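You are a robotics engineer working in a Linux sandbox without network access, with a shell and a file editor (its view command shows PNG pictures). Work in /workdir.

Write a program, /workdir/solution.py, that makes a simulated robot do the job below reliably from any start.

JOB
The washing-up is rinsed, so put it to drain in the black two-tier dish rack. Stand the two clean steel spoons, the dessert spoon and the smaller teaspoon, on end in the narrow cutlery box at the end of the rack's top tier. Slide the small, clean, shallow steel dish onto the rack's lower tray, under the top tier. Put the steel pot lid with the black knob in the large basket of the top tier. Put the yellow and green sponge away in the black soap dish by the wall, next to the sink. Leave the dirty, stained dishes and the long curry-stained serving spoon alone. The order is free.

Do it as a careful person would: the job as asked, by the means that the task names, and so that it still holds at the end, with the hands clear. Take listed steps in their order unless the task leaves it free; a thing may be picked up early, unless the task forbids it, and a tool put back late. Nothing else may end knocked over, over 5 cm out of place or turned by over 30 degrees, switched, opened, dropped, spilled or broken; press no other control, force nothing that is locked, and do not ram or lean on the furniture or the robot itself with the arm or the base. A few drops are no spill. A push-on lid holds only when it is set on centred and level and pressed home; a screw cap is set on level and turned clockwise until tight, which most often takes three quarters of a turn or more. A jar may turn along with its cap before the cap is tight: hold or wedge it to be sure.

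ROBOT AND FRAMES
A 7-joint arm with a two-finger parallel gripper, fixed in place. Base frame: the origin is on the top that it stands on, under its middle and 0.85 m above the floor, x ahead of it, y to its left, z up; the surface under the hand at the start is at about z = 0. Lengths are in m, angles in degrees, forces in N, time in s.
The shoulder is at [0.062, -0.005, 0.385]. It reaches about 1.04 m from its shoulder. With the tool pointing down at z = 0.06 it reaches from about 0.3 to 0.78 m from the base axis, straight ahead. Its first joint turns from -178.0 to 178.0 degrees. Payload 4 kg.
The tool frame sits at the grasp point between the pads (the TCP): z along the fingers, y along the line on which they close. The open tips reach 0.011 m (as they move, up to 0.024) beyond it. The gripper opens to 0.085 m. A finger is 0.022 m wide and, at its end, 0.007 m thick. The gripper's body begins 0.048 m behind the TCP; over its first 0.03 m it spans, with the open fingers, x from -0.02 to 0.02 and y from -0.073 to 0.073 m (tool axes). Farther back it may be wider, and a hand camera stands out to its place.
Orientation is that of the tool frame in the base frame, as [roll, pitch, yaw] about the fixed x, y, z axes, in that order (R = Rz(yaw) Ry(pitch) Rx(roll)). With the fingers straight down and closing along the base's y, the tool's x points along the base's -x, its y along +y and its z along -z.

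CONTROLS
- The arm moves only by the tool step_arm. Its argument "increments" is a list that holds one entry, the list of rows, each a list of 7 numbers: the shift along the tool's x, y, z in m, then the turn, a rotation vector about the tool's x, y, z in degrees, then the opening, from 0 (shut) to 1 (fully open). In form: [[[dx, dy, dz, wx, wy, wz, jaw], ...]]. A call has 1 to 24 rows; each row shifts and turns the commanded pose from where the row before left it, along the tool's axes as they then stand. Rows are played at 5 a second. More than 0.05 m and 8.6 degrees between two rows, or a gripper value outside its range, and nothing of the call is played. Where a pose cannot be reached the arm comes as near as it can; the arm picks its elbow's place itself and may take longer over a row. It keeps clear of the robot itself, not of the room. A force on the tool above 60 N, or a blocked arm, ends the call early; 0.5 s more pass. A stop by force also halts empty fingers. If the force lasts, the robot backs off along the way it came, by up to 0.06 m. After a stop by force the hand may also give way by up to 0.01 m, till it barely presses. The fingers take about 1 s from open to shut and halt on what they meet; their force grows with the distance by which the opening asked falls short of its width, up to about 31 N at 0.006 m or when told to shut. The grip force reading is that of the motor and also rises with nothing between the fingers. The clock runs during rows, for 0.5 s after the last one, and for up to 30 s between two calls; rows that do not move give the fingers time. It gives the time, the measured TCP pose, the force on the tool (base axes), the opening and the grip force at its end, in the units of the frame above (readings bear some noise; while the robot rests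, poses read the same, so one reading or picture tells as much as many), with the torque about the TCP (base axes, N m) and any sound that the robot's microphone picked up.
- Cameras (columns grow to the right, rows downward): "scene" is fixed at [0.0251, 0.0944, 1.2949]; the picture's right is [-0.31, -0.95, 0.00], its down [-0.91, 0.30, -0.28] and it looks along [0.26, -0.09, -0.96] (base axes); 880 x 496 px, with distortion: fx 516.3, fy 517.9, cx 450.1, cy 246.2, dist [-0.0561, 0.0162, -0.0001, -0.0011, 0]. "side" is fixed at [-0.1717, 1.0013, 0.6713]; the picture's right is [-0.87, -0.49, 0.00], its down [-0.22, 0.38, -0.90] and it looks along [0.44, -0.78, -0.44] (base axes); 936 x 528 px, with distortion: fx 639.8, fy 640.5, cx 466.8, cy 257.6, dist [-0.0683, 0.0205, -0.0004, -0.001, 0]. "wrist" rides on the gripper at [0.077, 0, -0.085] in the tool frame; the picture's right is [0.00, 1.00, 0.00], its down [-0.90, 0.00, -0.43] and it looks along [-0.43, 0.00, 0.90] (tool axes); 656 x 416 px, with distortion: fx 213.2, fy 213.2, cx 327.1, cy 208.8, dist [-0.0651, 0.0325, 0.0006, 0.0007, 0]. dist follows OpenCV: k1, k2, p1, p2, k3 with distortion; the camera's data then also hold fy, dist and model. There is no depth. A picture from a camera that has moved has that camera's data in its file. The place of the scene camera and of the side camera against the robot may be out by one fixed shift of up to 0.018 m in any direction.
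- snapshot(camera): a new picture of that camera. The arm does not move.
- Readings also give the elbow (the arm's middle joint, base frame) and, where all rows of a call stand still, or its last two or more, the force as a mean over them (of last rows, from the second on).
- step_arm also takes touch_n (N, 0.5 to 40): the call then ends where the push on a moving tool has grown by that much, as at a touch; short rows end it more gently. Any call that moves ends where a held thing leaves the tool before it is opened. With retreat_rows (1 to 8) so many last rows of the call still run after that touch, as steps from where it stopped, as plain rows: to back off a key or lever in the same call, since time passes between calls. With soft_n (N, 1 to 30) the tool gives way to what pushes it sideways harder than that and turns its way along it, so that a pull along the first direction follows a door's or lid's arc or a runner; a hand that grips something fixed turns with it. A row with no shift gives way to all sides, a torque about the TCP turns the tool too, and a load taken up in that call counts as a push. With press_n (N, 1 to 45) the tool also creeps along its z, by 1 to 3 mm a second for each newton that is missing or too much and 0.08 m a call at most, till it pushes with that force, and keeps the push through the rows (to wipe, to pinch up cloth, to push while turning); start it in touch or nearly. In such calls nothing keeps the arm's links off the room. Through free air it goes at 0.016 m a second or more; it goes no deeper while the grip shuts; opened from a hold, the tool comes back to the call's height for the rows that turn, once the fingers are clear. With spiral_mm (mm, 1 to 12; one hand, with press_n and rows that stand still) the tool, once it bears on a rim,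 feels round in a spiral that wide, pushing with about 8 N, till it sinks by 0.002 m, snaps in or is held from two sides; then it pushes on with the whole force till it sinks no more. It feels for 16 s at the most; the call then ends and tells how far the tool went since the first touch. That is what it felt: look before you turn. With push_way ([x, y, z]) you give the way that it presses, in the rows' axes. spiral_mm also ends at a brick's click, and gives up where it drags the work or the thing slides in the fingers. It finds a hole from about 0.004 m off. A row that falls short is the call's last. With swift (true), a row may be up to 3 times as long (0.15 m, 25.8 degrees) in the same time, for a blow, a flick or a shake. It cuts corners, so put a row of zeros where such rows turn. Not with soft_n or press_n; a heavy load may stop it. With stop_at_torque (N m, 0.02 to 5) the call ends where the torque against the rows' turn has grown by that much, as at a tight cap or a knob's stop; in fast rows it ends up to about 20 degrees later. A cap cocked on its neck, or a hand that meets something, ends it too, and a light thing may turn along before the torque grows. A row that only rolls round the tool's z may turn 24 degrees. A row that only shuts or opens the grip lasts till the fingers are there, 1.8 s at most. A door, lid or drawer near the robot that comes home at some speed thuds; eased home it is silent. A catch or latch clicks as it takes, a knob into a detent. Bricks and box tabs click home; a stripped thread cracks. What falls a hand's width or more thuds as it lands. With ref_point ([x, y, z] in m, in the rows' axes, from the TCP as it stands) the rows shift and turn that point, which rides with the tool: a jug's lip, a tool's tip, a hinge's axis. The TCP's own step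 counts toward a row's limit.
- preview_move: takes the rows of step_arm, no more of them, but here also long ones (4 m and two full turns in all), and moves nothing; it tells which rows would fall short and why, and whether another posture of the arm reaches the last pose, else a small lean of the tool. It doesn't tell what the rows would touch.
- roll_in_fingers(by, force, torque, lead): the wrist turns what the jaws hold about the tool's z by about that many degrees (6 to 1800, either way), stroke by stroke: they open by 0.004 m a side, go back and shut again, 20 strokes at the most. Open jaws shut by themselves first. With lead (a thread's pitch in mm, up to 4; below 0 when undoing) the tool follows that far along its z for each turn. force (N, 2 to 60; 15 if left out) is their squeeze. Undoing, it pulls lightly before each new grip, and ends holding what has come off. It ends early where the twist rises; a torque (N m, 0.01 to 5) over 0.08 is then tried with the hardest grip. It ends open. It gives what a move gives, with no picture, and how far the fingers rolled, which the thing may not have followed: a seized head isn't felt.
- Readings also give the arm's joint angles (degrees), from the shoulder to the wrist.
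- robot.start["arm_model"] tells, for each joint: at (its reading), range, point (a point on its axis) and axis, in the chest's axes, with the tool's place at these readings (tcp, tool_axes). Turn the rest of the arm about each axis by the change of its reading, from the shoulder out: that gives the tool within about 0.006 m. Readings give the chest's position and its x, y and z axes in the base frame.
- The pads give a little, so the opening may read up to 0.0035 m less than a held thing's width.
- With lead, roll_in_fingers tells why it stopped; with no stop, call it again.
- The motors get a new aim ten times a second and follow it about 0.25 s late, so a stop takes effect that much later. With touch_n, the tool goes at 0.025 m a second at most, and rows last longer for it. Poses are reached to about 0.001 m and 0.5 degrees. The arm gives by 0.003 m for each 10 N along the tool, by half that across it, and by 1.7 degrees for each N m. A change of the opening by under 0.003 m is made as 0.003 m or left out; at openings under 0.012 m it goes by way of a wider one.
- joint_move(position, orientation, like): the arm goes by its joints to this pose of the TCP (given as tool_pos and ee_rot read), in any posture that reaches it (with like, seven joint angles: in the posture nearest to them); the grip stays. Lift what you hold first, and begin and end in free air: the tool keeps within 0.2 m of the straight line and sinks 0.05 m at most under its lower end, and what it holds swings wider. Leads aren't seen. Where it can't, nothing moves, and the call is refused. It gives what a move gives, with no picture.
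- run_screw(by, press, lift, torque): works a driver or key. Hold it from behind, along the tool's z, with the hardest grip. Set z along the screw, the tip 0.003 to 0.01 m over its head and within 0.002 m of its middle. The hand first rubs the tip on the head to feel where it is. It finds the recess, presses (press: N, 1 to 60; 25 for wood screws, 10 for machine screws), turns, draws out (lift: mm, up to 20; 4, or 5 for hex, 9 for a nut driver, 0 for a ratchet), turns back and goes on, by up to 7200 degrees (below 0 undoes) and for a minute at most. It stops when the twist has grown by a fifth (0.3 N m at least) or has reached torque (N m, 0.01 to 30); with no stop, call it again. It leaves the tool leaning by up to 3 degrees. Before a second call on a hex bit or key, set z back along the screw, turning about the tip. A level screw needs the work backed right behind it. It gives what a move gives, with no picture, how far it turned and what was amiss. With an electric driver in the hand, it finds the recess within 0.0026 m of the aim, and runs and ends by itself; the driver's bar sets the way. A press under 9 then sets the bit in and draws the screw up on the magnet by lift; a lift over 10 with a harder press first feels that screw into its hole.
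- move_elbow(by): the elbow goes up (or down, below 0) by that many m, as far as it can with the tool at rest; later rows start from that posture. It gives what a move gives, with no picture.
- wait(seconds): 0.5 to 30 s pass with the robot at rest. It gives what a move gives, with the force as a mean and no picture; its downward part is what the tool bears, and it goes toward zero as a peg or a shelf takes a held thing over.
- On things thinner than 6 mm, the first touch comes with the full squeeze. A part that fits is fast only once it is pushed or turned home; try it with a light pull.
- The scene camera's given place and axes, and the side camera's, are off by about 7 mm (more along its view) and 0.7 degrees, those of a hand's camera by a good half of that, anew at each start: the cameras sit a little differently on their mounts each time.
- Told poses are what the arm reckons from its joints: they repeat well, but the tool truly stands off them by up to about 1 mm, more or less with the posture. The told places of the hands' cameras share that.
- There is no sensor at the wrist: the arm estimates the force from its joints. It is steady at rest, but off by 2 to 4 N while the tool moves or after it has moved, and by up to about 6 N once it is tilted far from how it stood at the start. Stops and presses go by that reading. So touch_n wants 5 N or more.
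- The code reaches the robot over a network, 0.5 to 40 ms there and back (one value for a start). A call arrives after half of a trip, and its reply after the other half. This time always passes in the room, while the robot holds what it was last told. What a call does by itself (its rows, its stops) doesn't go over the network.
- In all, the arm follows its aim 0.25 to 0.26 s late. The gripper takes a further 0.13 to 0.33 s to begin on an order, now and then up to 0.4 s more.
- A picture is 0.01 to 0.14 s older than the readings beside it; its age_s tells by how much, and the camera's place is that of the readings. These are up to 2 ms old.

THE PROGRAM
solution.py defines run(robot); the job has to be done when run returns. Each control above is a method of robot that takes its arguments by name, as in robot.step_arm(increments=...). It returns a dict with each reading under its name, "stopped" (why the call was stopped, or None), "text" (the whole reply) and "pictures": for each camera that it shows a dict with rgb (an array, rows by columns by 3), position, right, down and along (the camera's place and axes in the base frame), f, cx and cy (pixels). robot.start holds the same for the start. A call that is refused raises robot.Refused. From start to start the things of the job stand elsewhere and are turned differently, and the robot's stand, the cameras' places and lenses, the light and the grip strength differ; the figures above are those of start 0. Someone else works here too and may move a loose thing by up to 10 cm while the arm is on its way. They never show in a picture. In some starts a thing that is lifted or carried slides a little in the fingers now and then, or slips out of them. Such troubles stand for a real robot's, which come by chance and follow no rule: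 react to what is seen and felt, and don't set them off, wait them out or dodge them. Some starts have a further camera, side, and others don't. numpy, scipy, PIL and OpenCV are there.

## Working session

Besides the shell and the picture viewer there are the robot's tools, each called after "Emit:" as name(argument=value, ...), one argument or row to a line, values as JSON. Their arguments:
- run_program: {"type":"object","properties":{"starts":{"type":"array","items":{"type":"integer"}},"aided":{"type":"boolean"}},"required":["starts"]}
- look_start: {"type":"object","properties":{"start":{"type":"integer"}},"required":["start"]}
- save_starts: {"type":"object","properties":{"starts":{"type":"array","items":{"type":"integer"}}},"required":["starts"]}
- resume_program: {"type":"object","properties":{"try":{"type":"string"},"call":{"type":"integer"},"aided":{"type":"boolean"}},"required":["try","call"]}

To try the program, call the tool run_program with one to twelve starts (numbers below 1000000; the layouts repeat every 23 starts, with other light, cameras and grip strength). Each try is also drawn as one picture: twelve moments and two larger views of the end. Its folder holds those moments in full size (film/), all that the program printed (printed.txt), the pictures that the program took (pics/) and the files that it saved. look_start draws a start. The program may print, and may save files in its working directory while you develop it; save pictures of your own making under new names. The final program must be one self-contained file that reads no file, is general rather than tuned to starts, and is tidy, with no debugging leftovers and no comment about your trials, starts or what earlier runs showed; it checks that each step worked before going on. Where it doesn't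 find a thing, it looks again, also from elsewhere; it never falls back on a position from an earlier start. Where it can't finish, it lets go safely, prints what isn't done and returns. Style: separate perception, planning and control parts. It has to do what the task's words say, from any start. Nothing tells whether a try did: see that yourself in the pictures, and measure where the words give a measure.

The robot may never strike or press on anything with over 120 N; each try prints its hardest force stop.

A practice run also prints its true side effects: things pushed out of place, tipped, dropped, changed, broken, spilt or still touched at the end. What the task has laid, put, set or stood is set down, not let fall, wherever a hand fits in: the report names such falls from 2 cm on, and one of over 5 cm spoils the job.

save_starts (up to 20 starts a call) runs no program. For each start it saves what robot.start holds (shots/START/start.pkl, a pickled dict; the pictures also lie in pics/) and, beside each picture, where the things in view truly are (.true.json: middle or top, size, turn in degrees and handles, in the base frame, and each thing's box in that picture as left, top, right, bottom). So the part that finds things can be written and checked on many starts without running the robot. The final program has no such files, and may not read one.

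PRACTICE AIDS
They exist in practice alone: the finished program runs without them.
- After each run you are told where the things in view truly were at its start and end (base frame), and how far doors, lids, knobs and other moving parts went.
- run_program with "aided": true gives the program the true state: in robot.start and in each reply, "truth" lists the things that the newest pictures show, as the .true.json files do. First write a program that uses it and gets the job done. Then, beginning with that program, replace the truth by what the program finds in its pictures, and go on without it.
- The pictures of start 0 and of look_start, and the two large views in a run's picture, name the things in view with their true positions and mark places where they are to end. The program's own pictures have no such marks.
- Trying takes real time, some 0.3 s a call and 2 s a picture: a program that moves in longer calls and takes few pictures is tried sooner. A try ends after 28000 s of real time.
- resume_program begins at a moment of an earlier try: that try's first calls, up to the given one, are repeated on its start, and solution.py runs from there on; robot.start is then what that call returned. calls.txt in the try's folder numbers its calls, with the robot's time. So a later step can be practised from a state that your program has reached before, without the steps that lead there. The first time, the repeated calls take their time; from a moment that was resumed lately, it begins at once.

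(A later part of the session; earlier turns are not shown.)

Emit:
run_program(
  starts=[220,221,222,223,224,225,226,227,228,229],
)

```text
start 220: the program ran to its end; ended at 528 s after 213 calls; force stops 0; side effects: none; picture: runs/054_start220/film.png
truly, at the start (base frame, m): spoon middle [0.424, 0.286, 0.009], turned 100.0 degrees; dish rack cutlery box top [0.597, -0.011, 0.179], turned 180.0 degrees; teaspoon middle [0.489, 0.595, 0.007], turned -179.0 degrees; steel chutney dish middle [0.231, 0.495, 0.015], turned 18.0 degrees; dish rack lower tray top [0.597, -0.188, 0.033], turned 180.0 degrees; pot lid middle [0.675, 0.301, 0.028], turned 101.0 degrees; dish rack top basket top [0.597, -0.236, 0.179], turned 180.0 degrees; sponge middle [0.701, 0.568, 0.016]; black soap dish top [0.055, -0.334, 0.004], turned 180.0 degrees; canister middle [0.65, 0.38, 0.773], turned -97.0 degrees
truly, at the end (base frame, m): spoon middle [0.561, 0.036, 0.271], turned -93.0 degrees; dish rack cutlery box top [0.597, -0.011, 0.179], turned -180.0 degrees; teaspoon middle [0.498, 0.034, 0.247], turned -85.0 degrees; steel chutney dish middle [0.53, -0.157, 0.048], turned -55.0 degrees; dish rack lower tray top [0.597, -0.188, 0.033], turned -180.0 degrees; pot lid middle [0.596, -0.236, 0.25], turned 101.0 degrees; dish rack top basket top [0.597, -0.236, 0.179], turned -180.0 degrees; sponge middle [0.084, -0.332, 0.032]; black soap dish top [0.055, -0.334, 0.004], turned 180.0 degrees
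truly, parts that move: sink wall socket switch turns from -7 (shut) to 7 (open) degrees: -7 at the start, -7 to -7 on the way, -7 at the end; left tap handle turns from 0 (shut) to 90 (open) degrees: 0 at the start, 0 to 0 on the way, 0 at the end
Everything is put away.

start 221: the program ran to its end; ended at 674 s after 263 calls; force stops 0; side effects: none; picture: runs/054_start221/film.png
truly, at the start (base frame, m): spoon middle [0.434, 0.286, 0.009], turned -81.0 degrees; dish rack cutlery box top [0.603, -0.011, 0.179], turned 180.0 degrees; teaspoon middle [0.504, 0.449, 0.007], turned 172.0 degrees; steel chutney dish middle [0.323, 0.453, 0.015], turned -110.0 degrees; dish rack lower tray top [0.603, -0.188, 0.033], turned 180.0 degrees; pot lid middle [0.631, 0.237, 0.028], turned 77.0 degrees; dish rack top basket top [0.603, -0.236, 0.179], turned 180.0 degrees; sponge middle [0.748, 0.526, 0.016]; black soap dish top [0.055, -0.334, 0.004], turned 180.0 degrees; dish rack middle [0.603, -0.188, 0.138], turned 180.0 degrees; drying mat middle [0.549, -0.183, 0.002], turned 180.0 degrees
truly, at the end (base frame, m): spoon middle [0.565, 0.035, 0.271], turned -88.0 degrees; dish rack cutlery box top [0.603, -0.011, 0.179], turned -180.0 degrees; teaspoon middle [0.509, 0.032, 0.245], turned -93.0 degrees; steel chutney dish middle [0.534, -0.161, 0.048], turned -163.0 degrees; dish rack lower tray top [0.603, -0.188, 0.033], turned -180.0 degrees; pot lid middle [0.602, -0.237, 0.25], turned 77.0 degrees; dish rack top basket top [0.603, -0.236, 0.179], turned -180.0 degrees; sponge middle [0.085, -0.332, 0.032]; black soap dish top [0.055, -0.334, 0.004], turned 180.0 degrees
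truly, parts that move: sink wall socket switch turns from -7 (shut) to 7 (open) degrees: -7 at the start, -7 to -7 on the way, -7 at the end; left tap handle turns from 0 (shut) to 90 (open) degrees: 0 at the start, 0 to 0 on the way, 0 at the end
Trouble with the teaspoon: the fingers missed or lost it.
Everything is put away.

start 222: the program ran to its end; ended at 509 s after 215 calls; force stops 0; side effects: none; picture: runs/054_start222/film.png
truly, at the start (base frame, m): spoon middle [0.215, 0.207, 0.009], turned 91.0 degrees; dish rack cutlery box top [0.547, -0.011, 0.179], turned 180.0 degrees; teaspoon middle [0.421, 0.482, 0.007], turned -97.0 degrees; steel chutney dish middle [0.221, 0.433, 0.015], turned -102.0 degrees; dish rack lower tray top [0.547, -0.188, 0.033], turned 180.0 degrees; pot lid middle [0.6, 0.233, 0.028], turned 154.0 degrees; dish rack top basket top [0.547, -0.236, 0.179], turned 180.0 degrees; sponge middle [0.537, 0.556, 0.016]; black soap dish top [0.005, -0.334, 0.004], turned 180.0 degrees
truly, at the end (base frame, m): spoon middle [0.51, 0.036, 0.271], turned -89.0 degrees; dish rack cutlery box top [0.547, -0.011, 0.179], turned -180.0 degrees; teaspoon middle [0.451, 0.033, 0.247], turned -89.0 degrees; steel chutney dish middle [0.479, -0.159, 0.048], turned 166.0 degrees; dish rack lower tray top [0.547, -0.188, 0.033], turned -180.0 degrees; pot lid middle [0.548, -0.235, 0.25], turned 154.0 degrees; dish rack top basket top [0.547, -0.236, 0.179], turned -180.0 degrees; sponge middle [0.035, -0.332, 0.032]; black soap dish top [0.005, -0.334, 0.004], turned 180.0 degrees
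truly, parts that move: sink wall socket switch turns from -7 (shut) to 7 (open) degrees: -7 at the start, -7 to -7 on the way, -7 at the end; left tap handle turns from 0 (shut) to 90 (open) degrees: 0 at the start, 0 to 0 on the way, 0 at the end
Everything is put away.

start 223: the program ran to its end; ended at 566 s after 212 calls; force stops 0; side effects: none; picture: runs/054_start223/film.png
truly, at the start (base frame, m): spoon middle [0.413, 0.213, 0.009], turned -73.0 degrees; dish rack cutlery box top [0.593, -0.011, 0.179], turned 180.0 degrees; teaspoon middle [0.398, 0.498, 0.007], turned 41.0 degrees; steel chutney dish middle [0.256, 0.274, 0.015], turned -25.0 degrees; dish rack lower tray top [0.593, -0.188, 0.033], turned 180.0 degrees; pot lid middle [0.641, 0.237, 0.028], turned -108.0 degrees; dish rack top basket top [0.593, -0.236, 0.179], turned 180.0 degrees; sponge middle [0.561, 0.515, 0.016]; black soap dish top [0.005, -0.334, 0.004], turned 180.0 degrees
truly, at the end (base frame, m): spoon middle [0.555, 0.035, 0.271], turned -93.0 degrees; dish rack cutlery box top [0.593, -0.011, 0.179], turned -180.0 degrees; teaspoon middle [0.497, 0.032, 0.246], turned -86.0 degrees; steel chutney dish middle [0.528, -0.159, 0.048], turned 88.0 degrees; dish rack lower tray top [0.593, -0.188, 0.033], turned -180.0 degrees; pot lid middle [0.592, -0.237, 0.25], turned -110.0 degrees; dish rack top basket top [0.593, -0.236, 0.179], turned -180.0 degrees; sponge middle [0.036, -0.333, 0.032]; black soap dish top [0.005, -0.334, 0.004], turned 180.0 degrees
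truly, parts that move: sink wall socket switch turns from -7 (shut) to 7 (open) degrees: -7 at the start, -7 to -7 on the way, -7 at the end; left tap handle turns from 0 (shut) to 90 (open) degrees: 0 at the start, 0 to 0 on the way, 0 at the end
Everything is put away.

start 224: the program ran to its end; ended at 739 s after 290 calls; force stops 0; side effects: none; picture: runs/054_start224/film.png
truly, at the start (base frame, m): spoon middle [0.366, 0.323, 0.009], turned -159.0 degrees; dish rack cutlery box top [0.648, 0.038, 0.179], turned 180.0 degrees; teaspoon middle [0.48, 0.515, 0.007], turned -176.0 degrees; steel chutney dish middle [0.185, 0.572, 0.015], turned 162.0 degrees; dish rack lower tray top [0.648, -0.138, 0.033], turned 180.0 degrees; pot lid middle [0.688, 0.276, 0.028], turned -6.0 degrees; dish rack top basket top [0.648, -0.186, 0.179], turned 180.0 degrees; sponge middle [0.566, 0.605, 0.016]; black soap dish top [0.055, -0.284, 0.004], turned 180.0 degrees
truly, at the end (base frame, m): spoon middle [0.587, 0.085, 0.271], turned -90.0 degrees; dish rack cutlery box top [0.648, 0.038, 0.179], turned 180.0 degrees; teaspoon middle [0.549, 0.083, 0.247], turned -95.0 degrees; steel chutney dish middle [0.582, -0.107, 0.048], turned 97.0 degrees; dish rack lower tray top [0.648, -0.138, 0.033], turned 180.0 degrees; pot lid middle [0.648, -0.186, 0.25], turned -6.0 degrees; dish rack top basket top [0.648, -0.186, 0.179], turned 180.0 degrees; sponge middle [0.081, -0.284, 0.032]; black soap dish top [0.055, -0.284, 0.004], turned 180.0 degrees
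truly, parts that move: sink wall socket switch turns from -7 (shut) to 7 (open) degrees: -7 at the start, -7 to -7 on the way, -7 at the end; left tap handle turns from 0 (shut) to 90 (open) degrees: 0 at the start, 0 to 0 on the way, 0 at the end
Trouble with the teaspoon: it is not seen where it should be.
Trouble with the teaspoon: the fingers missed or lost it.
Everything is put away.

start 225: the program ran to its end; ended at 749 s after 307 calls; force stops 0; side effects: none; picture: runs/054_start225/film.png
truly, at the start (base frame, m): spoon middle [0.214, 0.24, 0.009], turned -13.0 degrees; dish rack cutlery box top [0.546, 0.039, 0.179], turned 180.0 degrees; teaspoon middle [0.388, 0.55, 0.007], turned -90.0 degrees; steel chutney dish middle [0.143, 0.496, 0.015], turned -156.0 degrees; dish rack lower tray top [0.546, -0.138, 0.033], turned 180.0 degrees; pot lid middle [0.485, 0.315, 0.028], turned 120.0 degrees; dish rack top basket top [0.546, -0.186, 0.179], turned 180.0 degrees; sponge middle [0.62, 0.582, 0.016]; black soap dish top [0.005, -0.284, 0.004], turned 180.0 degrees
truly, at the end (base frame, m): spoon middle [0.509, 0.085, 0.27], turned -89.0 degrees; dish rack cutlery box top [0.546, 0.039, 0.179], turned 180.0 degrees; teaspoon middle [0.448, 0.083, 0.246], turned -90.0 degrees; steel chutney dish middle [0.472, -0.138, 0.048], turned 112.0 degrees; dish rack lower tray top [0.546, -0.138, 0.033], turned 180.0 degrees; pot lid middle [0.545, -0.187, 0.25], turned 120.0 degrees; dish rack top basket top [0.546, -0.186, 0.179], turned 180.0 degrees; sponge middle [0.034, -0.285, 0.032]; black soap dish top [0.005, -0.284, 0.004], turned 180.0 degrees
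truly, parts that move: sink wall socket switch turns from -7 (shut) to 7 (open) degrees: -7 at the start, -7 to -7 on the way, -7 at the end; left tap handle turns from 0 (shut) to 90 (open) degrees: 0 at the start, 0 to 0 on the way, 0 at the end
Trouble with the dessert spoon: the fingers missed or lost it.
Trouble with the dessert spoon: the fingers missed or lost it.
Trouble with the teaspoon: the fingers missed or lost it.
Everything is put away.

start 226: the program ran to its end; ended at 485 s after 191 calls; force stops 0; side effects: none; picture: runs/054_start226/film.png
truly, at the start (base frame, m): spoon middle [0.365, 0.319, 0.009], turned -168.0 degrees; dish rack cutlery box top [0.584, 0.039, 0.179], turned 180.0 degrees; teaspoon middle [0.415, 0.418, 0.007], turned -6.0 degrees; steel chutney dish middle [0.177, 0.363, 0.015], turned 139.0 degrees; dish rack lower tray top [0.584, -0.138, 0.033], turned 180.0 degrees; pot lid middle [0.66, 0.371, 0.028], turned -4.0 degrees; dish rack top basket top [0.584, -0.186, 0.179], turned 180.0 degrees; sponge middle [0.551, 0.556, 0.016]; black soap dish top [0.055, -0.284, 0.004], turned 180.0 degrees
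truly, at the end (base frame, m): spoon middle [0.547, 0.085, 0.272], turned -90.0 degrees; dish rack cutlery box top [0.584, 0.039, 0.179], turned 180.0 degrees; teaspoon middle [0.485, 0.082, 0.246], turned -86.0 degrees; steel chutney dish middle [0.516, -0.141, 0.048], turned -84.0 degrees; dish rack lower tray top [0.584, -0.138, 0.033], turned 180.0 degrees; pot lid middle [0.582, -0.187, 0.25], turned 4.0 degrees; dish rack top basket top [0.584, -0.186, 0.179], turned 180.0 degrees; sponge middle [0.083, -0.285, 0.032]; black soap dish top [0.055, -0.284, 0.004], turned 180.0 degrees
truly, parts that move: sink wall socket switch turns from -7 (shut) to 7 (open) degrees: -7 at the start, -7 to -7 on the way, -7 at the end; left tap handle turns from 0 (shut) to 90 (open) degrees: 0 at the start, 0 to 0 on the way, 0 at the end
Everything is put away.

start 227: the program ran to its end; ended at 581 s after 244 calls; force stops 0; side effects: none; picture: runs/054_start227/film.png
truly, at the start (base frame, m): spoon middle [0.429, 0.372, 0.009], turned 79.0 degrees; dish rack cutlery box top [0.593, 0.039, 0.179], turned 180.0 degrees; teaspoon middle [0.45, 0.604, 0.007], turned -132.0 degrees; steel chutney dish middle [0.283, 0.313, 0.015], turned -136.0 degrees; dish rack lower tray top [0.593, -0.138, 0.033], turned 180.0 degrees; pot lid middle [0.632, 0.387, 0.028], turned 5.0 degrees; dish rack top basket top [0.593, -0.186, 0.179], turned 180.0 degrees; sponge middle [0.65, 0.604, 0.016]; black soap dish top [0.055, -0.284, 0.004], turned 180.0 degrees
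truly, at the end (base frame, m): spoon middle [0.556, 0.086, 0.271], turned -91.0 degrees; dish rack cutlery box top [0.593, 0.039, 0.179], turned 180.0 degrees; teaspoon middle [0.497, 0.08, 0.245], turned -90.0 degrees; steel chutney dish middle [0.528, -0.138, 0.048], turned -24.0 degrees; dish rack lower tray top [0.593, -0.138, 0.033], turned 180.0 degrees; pot lid middle [0.593, -0.188, 0.25], turned 5.0 degrees; dish rack top basket top [0.593, -0.186, 0.179], turned 180.0 degrees; sponge middle [0.084, -0.284, 0.032]; black soap dish top [0.055, -0.284, 0.004], turned 180.0 degrees
truly, parts that move: sink wall socket switch turns from -7 (shut) to 7 (open) degrees: -7 at the start, -7 to -7 on the way, -7 at the end; left tap handle turns from 0 (shut) to 90 (open) degrees: 0 at the start, 0 to 0 on the way, 0 at the end
Trouble with the teaspoon: the fingers missed or lost it.
Trouble with the teaspoon: the fingers missed or lost it.
Trouble with the teaspoon: it is not seen where it should be.
Everything is put away.

start 228: the program ran to its end; ended at 714 s after 271 calls; force stops 0; side effects: none; picture: runs/054_start228/film.png
truly, at the start (base frame, m): spoon middle [0.441, 0.277, 0.009], turned 79.0 degrees; dish rack cutlery box top [0.61, 0.039, 0.179], turned 180.0 degrees; teaspoon middle [0.435, 0.537, 0.007], turned 6.0 degrees; steel chutney dish middle [0.287, 0.281, 0.015], turned 58.0 degrees; dish rack lower tray top [0.61, -0.138, 0.033], turned 180.0 degrees; pot lid middle [0.646, 0.333, 0.028], turned 99.0 degrees; dish rack top basket top [0.61, -0.186, 0.179], turned 180.0 degrees; sponge middle [0.632, 0.543, 0.016]; black soap dish top [0.055, -0.284, 0.004], turned 180.0 degrees; dish rack middle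 [0.61, -0.138, 0.138], turned 180.0 degrees
truly, at the end (base frame, m): spoon middle [0.571, 0.086, 0.271], turned -92.0 degrees; dish rack cutlery box top [0.61, 0.039, 0.179], turned -180.0 degrees; teaspoon middle [0.515, 0.081, 0.246], turned -90.0 degrees; steel chutney dish middle [0.54, -0.139, 0.048], turned -15.0 degrees; dish rack lower tray top [0.61, -0.138, 0.033], turned -180.0 degrees; pot lid middle [0.609, -0.186, 0.25], turned 107.0 degrees; dish rack top basket top [0.61, -0.186, 0.179], turned -180.0 degrees; sponge middle [0.083, -0.285, 0.032]; black soap dish top [0.055, -0.284, 0.004], turned -180.0 degrees
truly, parts that move: sink wall socket switch turns from -7 (shut) to 7 (open) degrees: -7 at the start, -7 to -7 on the way, -7 at the end; left tap handle turns from 0 (shut) to 90 (open) degrees: 0 at the start, 0 to 0 on the way, 0 at the end
Trouble with the teaspoon: the fingers missed or lost it.
Trouble with the teaspoon: the fingers missed or lost it.
Trouble with the teaspoon: the fingers missed or lost it.
Everything is put away.

start 229: the program ran to its end; ended at 674 s after 261 calls; force stops 0; side effects: none; picture: runs/054_start229/film.png
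truly, at the start (base frame, m): spoon middle [0.307, 0.248, 0.009], turned -32.0 degrees; dish rack cutlery box top [0.591, 0.039, 0.179], turned 180.0 degrees; teaspoon middle [0.433, 0.55, 0.007], turned -90.0 degrees; steel chutney dish middle [0.194, 0.533, 0.015], turned -128.0 degrees; dish rack lower tray top [0.591, -0.138, 0.033], turned 180.0 degrees; pot lid middle [0.681, 0.291, 0.028], turned 176.0 degrees; dish rack top basket top [0.591, -0.186, 0.179], turned 180.0 degrees; sponge middle [0.535, 0.571, 0.016]; black soap dish top [0.055, -0.284, 0.004], turned 180.0 degrees
truly, at the end (base frame, m): spoon middle [0.553, 0.085, 0.27], turned -89.0 degrees; dish rack cutlery box top [0.591, 0.039, 0.179], turned -180.0 degrees; teaspoon middle [0.492, 0.082, 0.245], turned -87.0 degrees; steel chutney dish middle [0.524, -0.14, 0.048], turned 158.0 degrees; dish rack lower tray top [0.591, -0.138, 0.033], turned -180.0 degrees; pot lid middle [0.591, -0.187, 0.25], turned 176.0 degrees; dish rack top basket top [0.591, -0.186, 0.179], turned -180.0 degrees; sponge middle [0.085, -0.286, 0.032]; black soap dish top [0.055, -0.284, 0.004], turned -180.0 degrees
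truly, parts that move: sink wall socket switch turns from -7 (shut) to 7 (open) degrees: -7 at the start, -7 to -7 on the way, -7 at the end; left tap handle turns from 0 (shut) to 90 (open) degrees: 0 at the start, 0 to 0 on the way, 0 at the end
Trouble with the dessert spoon: it is not seen where it should be.
Everything is put away.
```

```bash
cd /workdir; cmp solution.py runs/054_start229/solution.py && echo same-as-tried; grep -n "^[A-Z].*for name, length" solution.py; cat runs/054_start*/printed.txt | sort | uniq -c; grep -l "missed or lost" runs/054_start*/printed.txt | wc -l
```

```text
same-as-tried
123:SPOON_FLIP = {name: shift(z=0.105 * length) @ turn(Y, 4) @ turn(X, 180) for name, length in SPOON_LENGTH.items()}
     10 Everything is put away.
      1 Trouble with the dessert spoon: it is not seen where it should be.
      2 Trouble with the dessert spoon: the fingers missed or lost it.
      2 Trouble with the teaspoon: it is not seen where it should be.
      8 Trouble with the teaspoon: the fingers missed or lost it.
5
```

View /workdir/runs/054_start228/film.png

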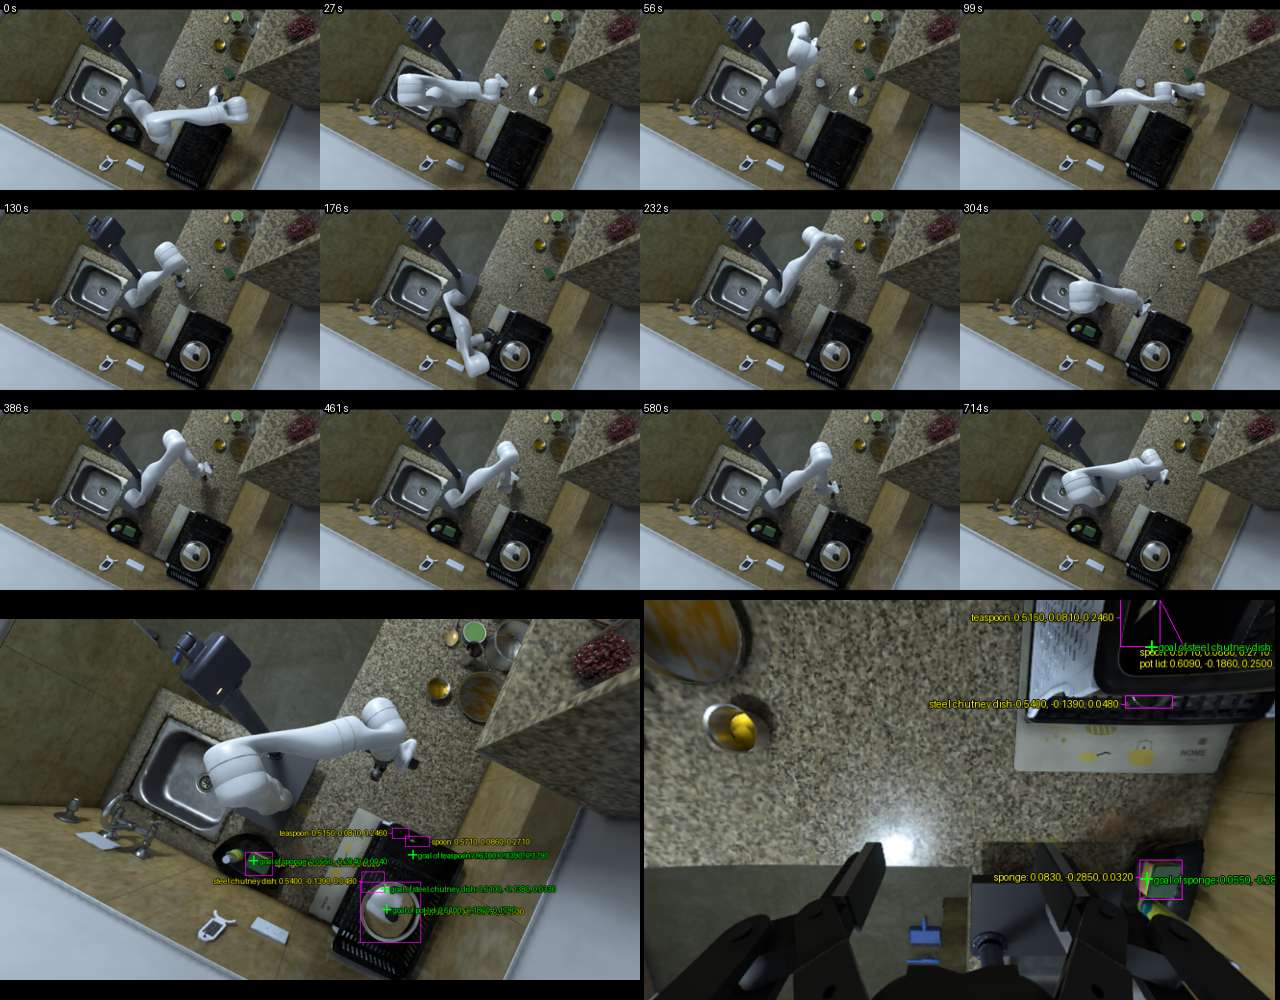

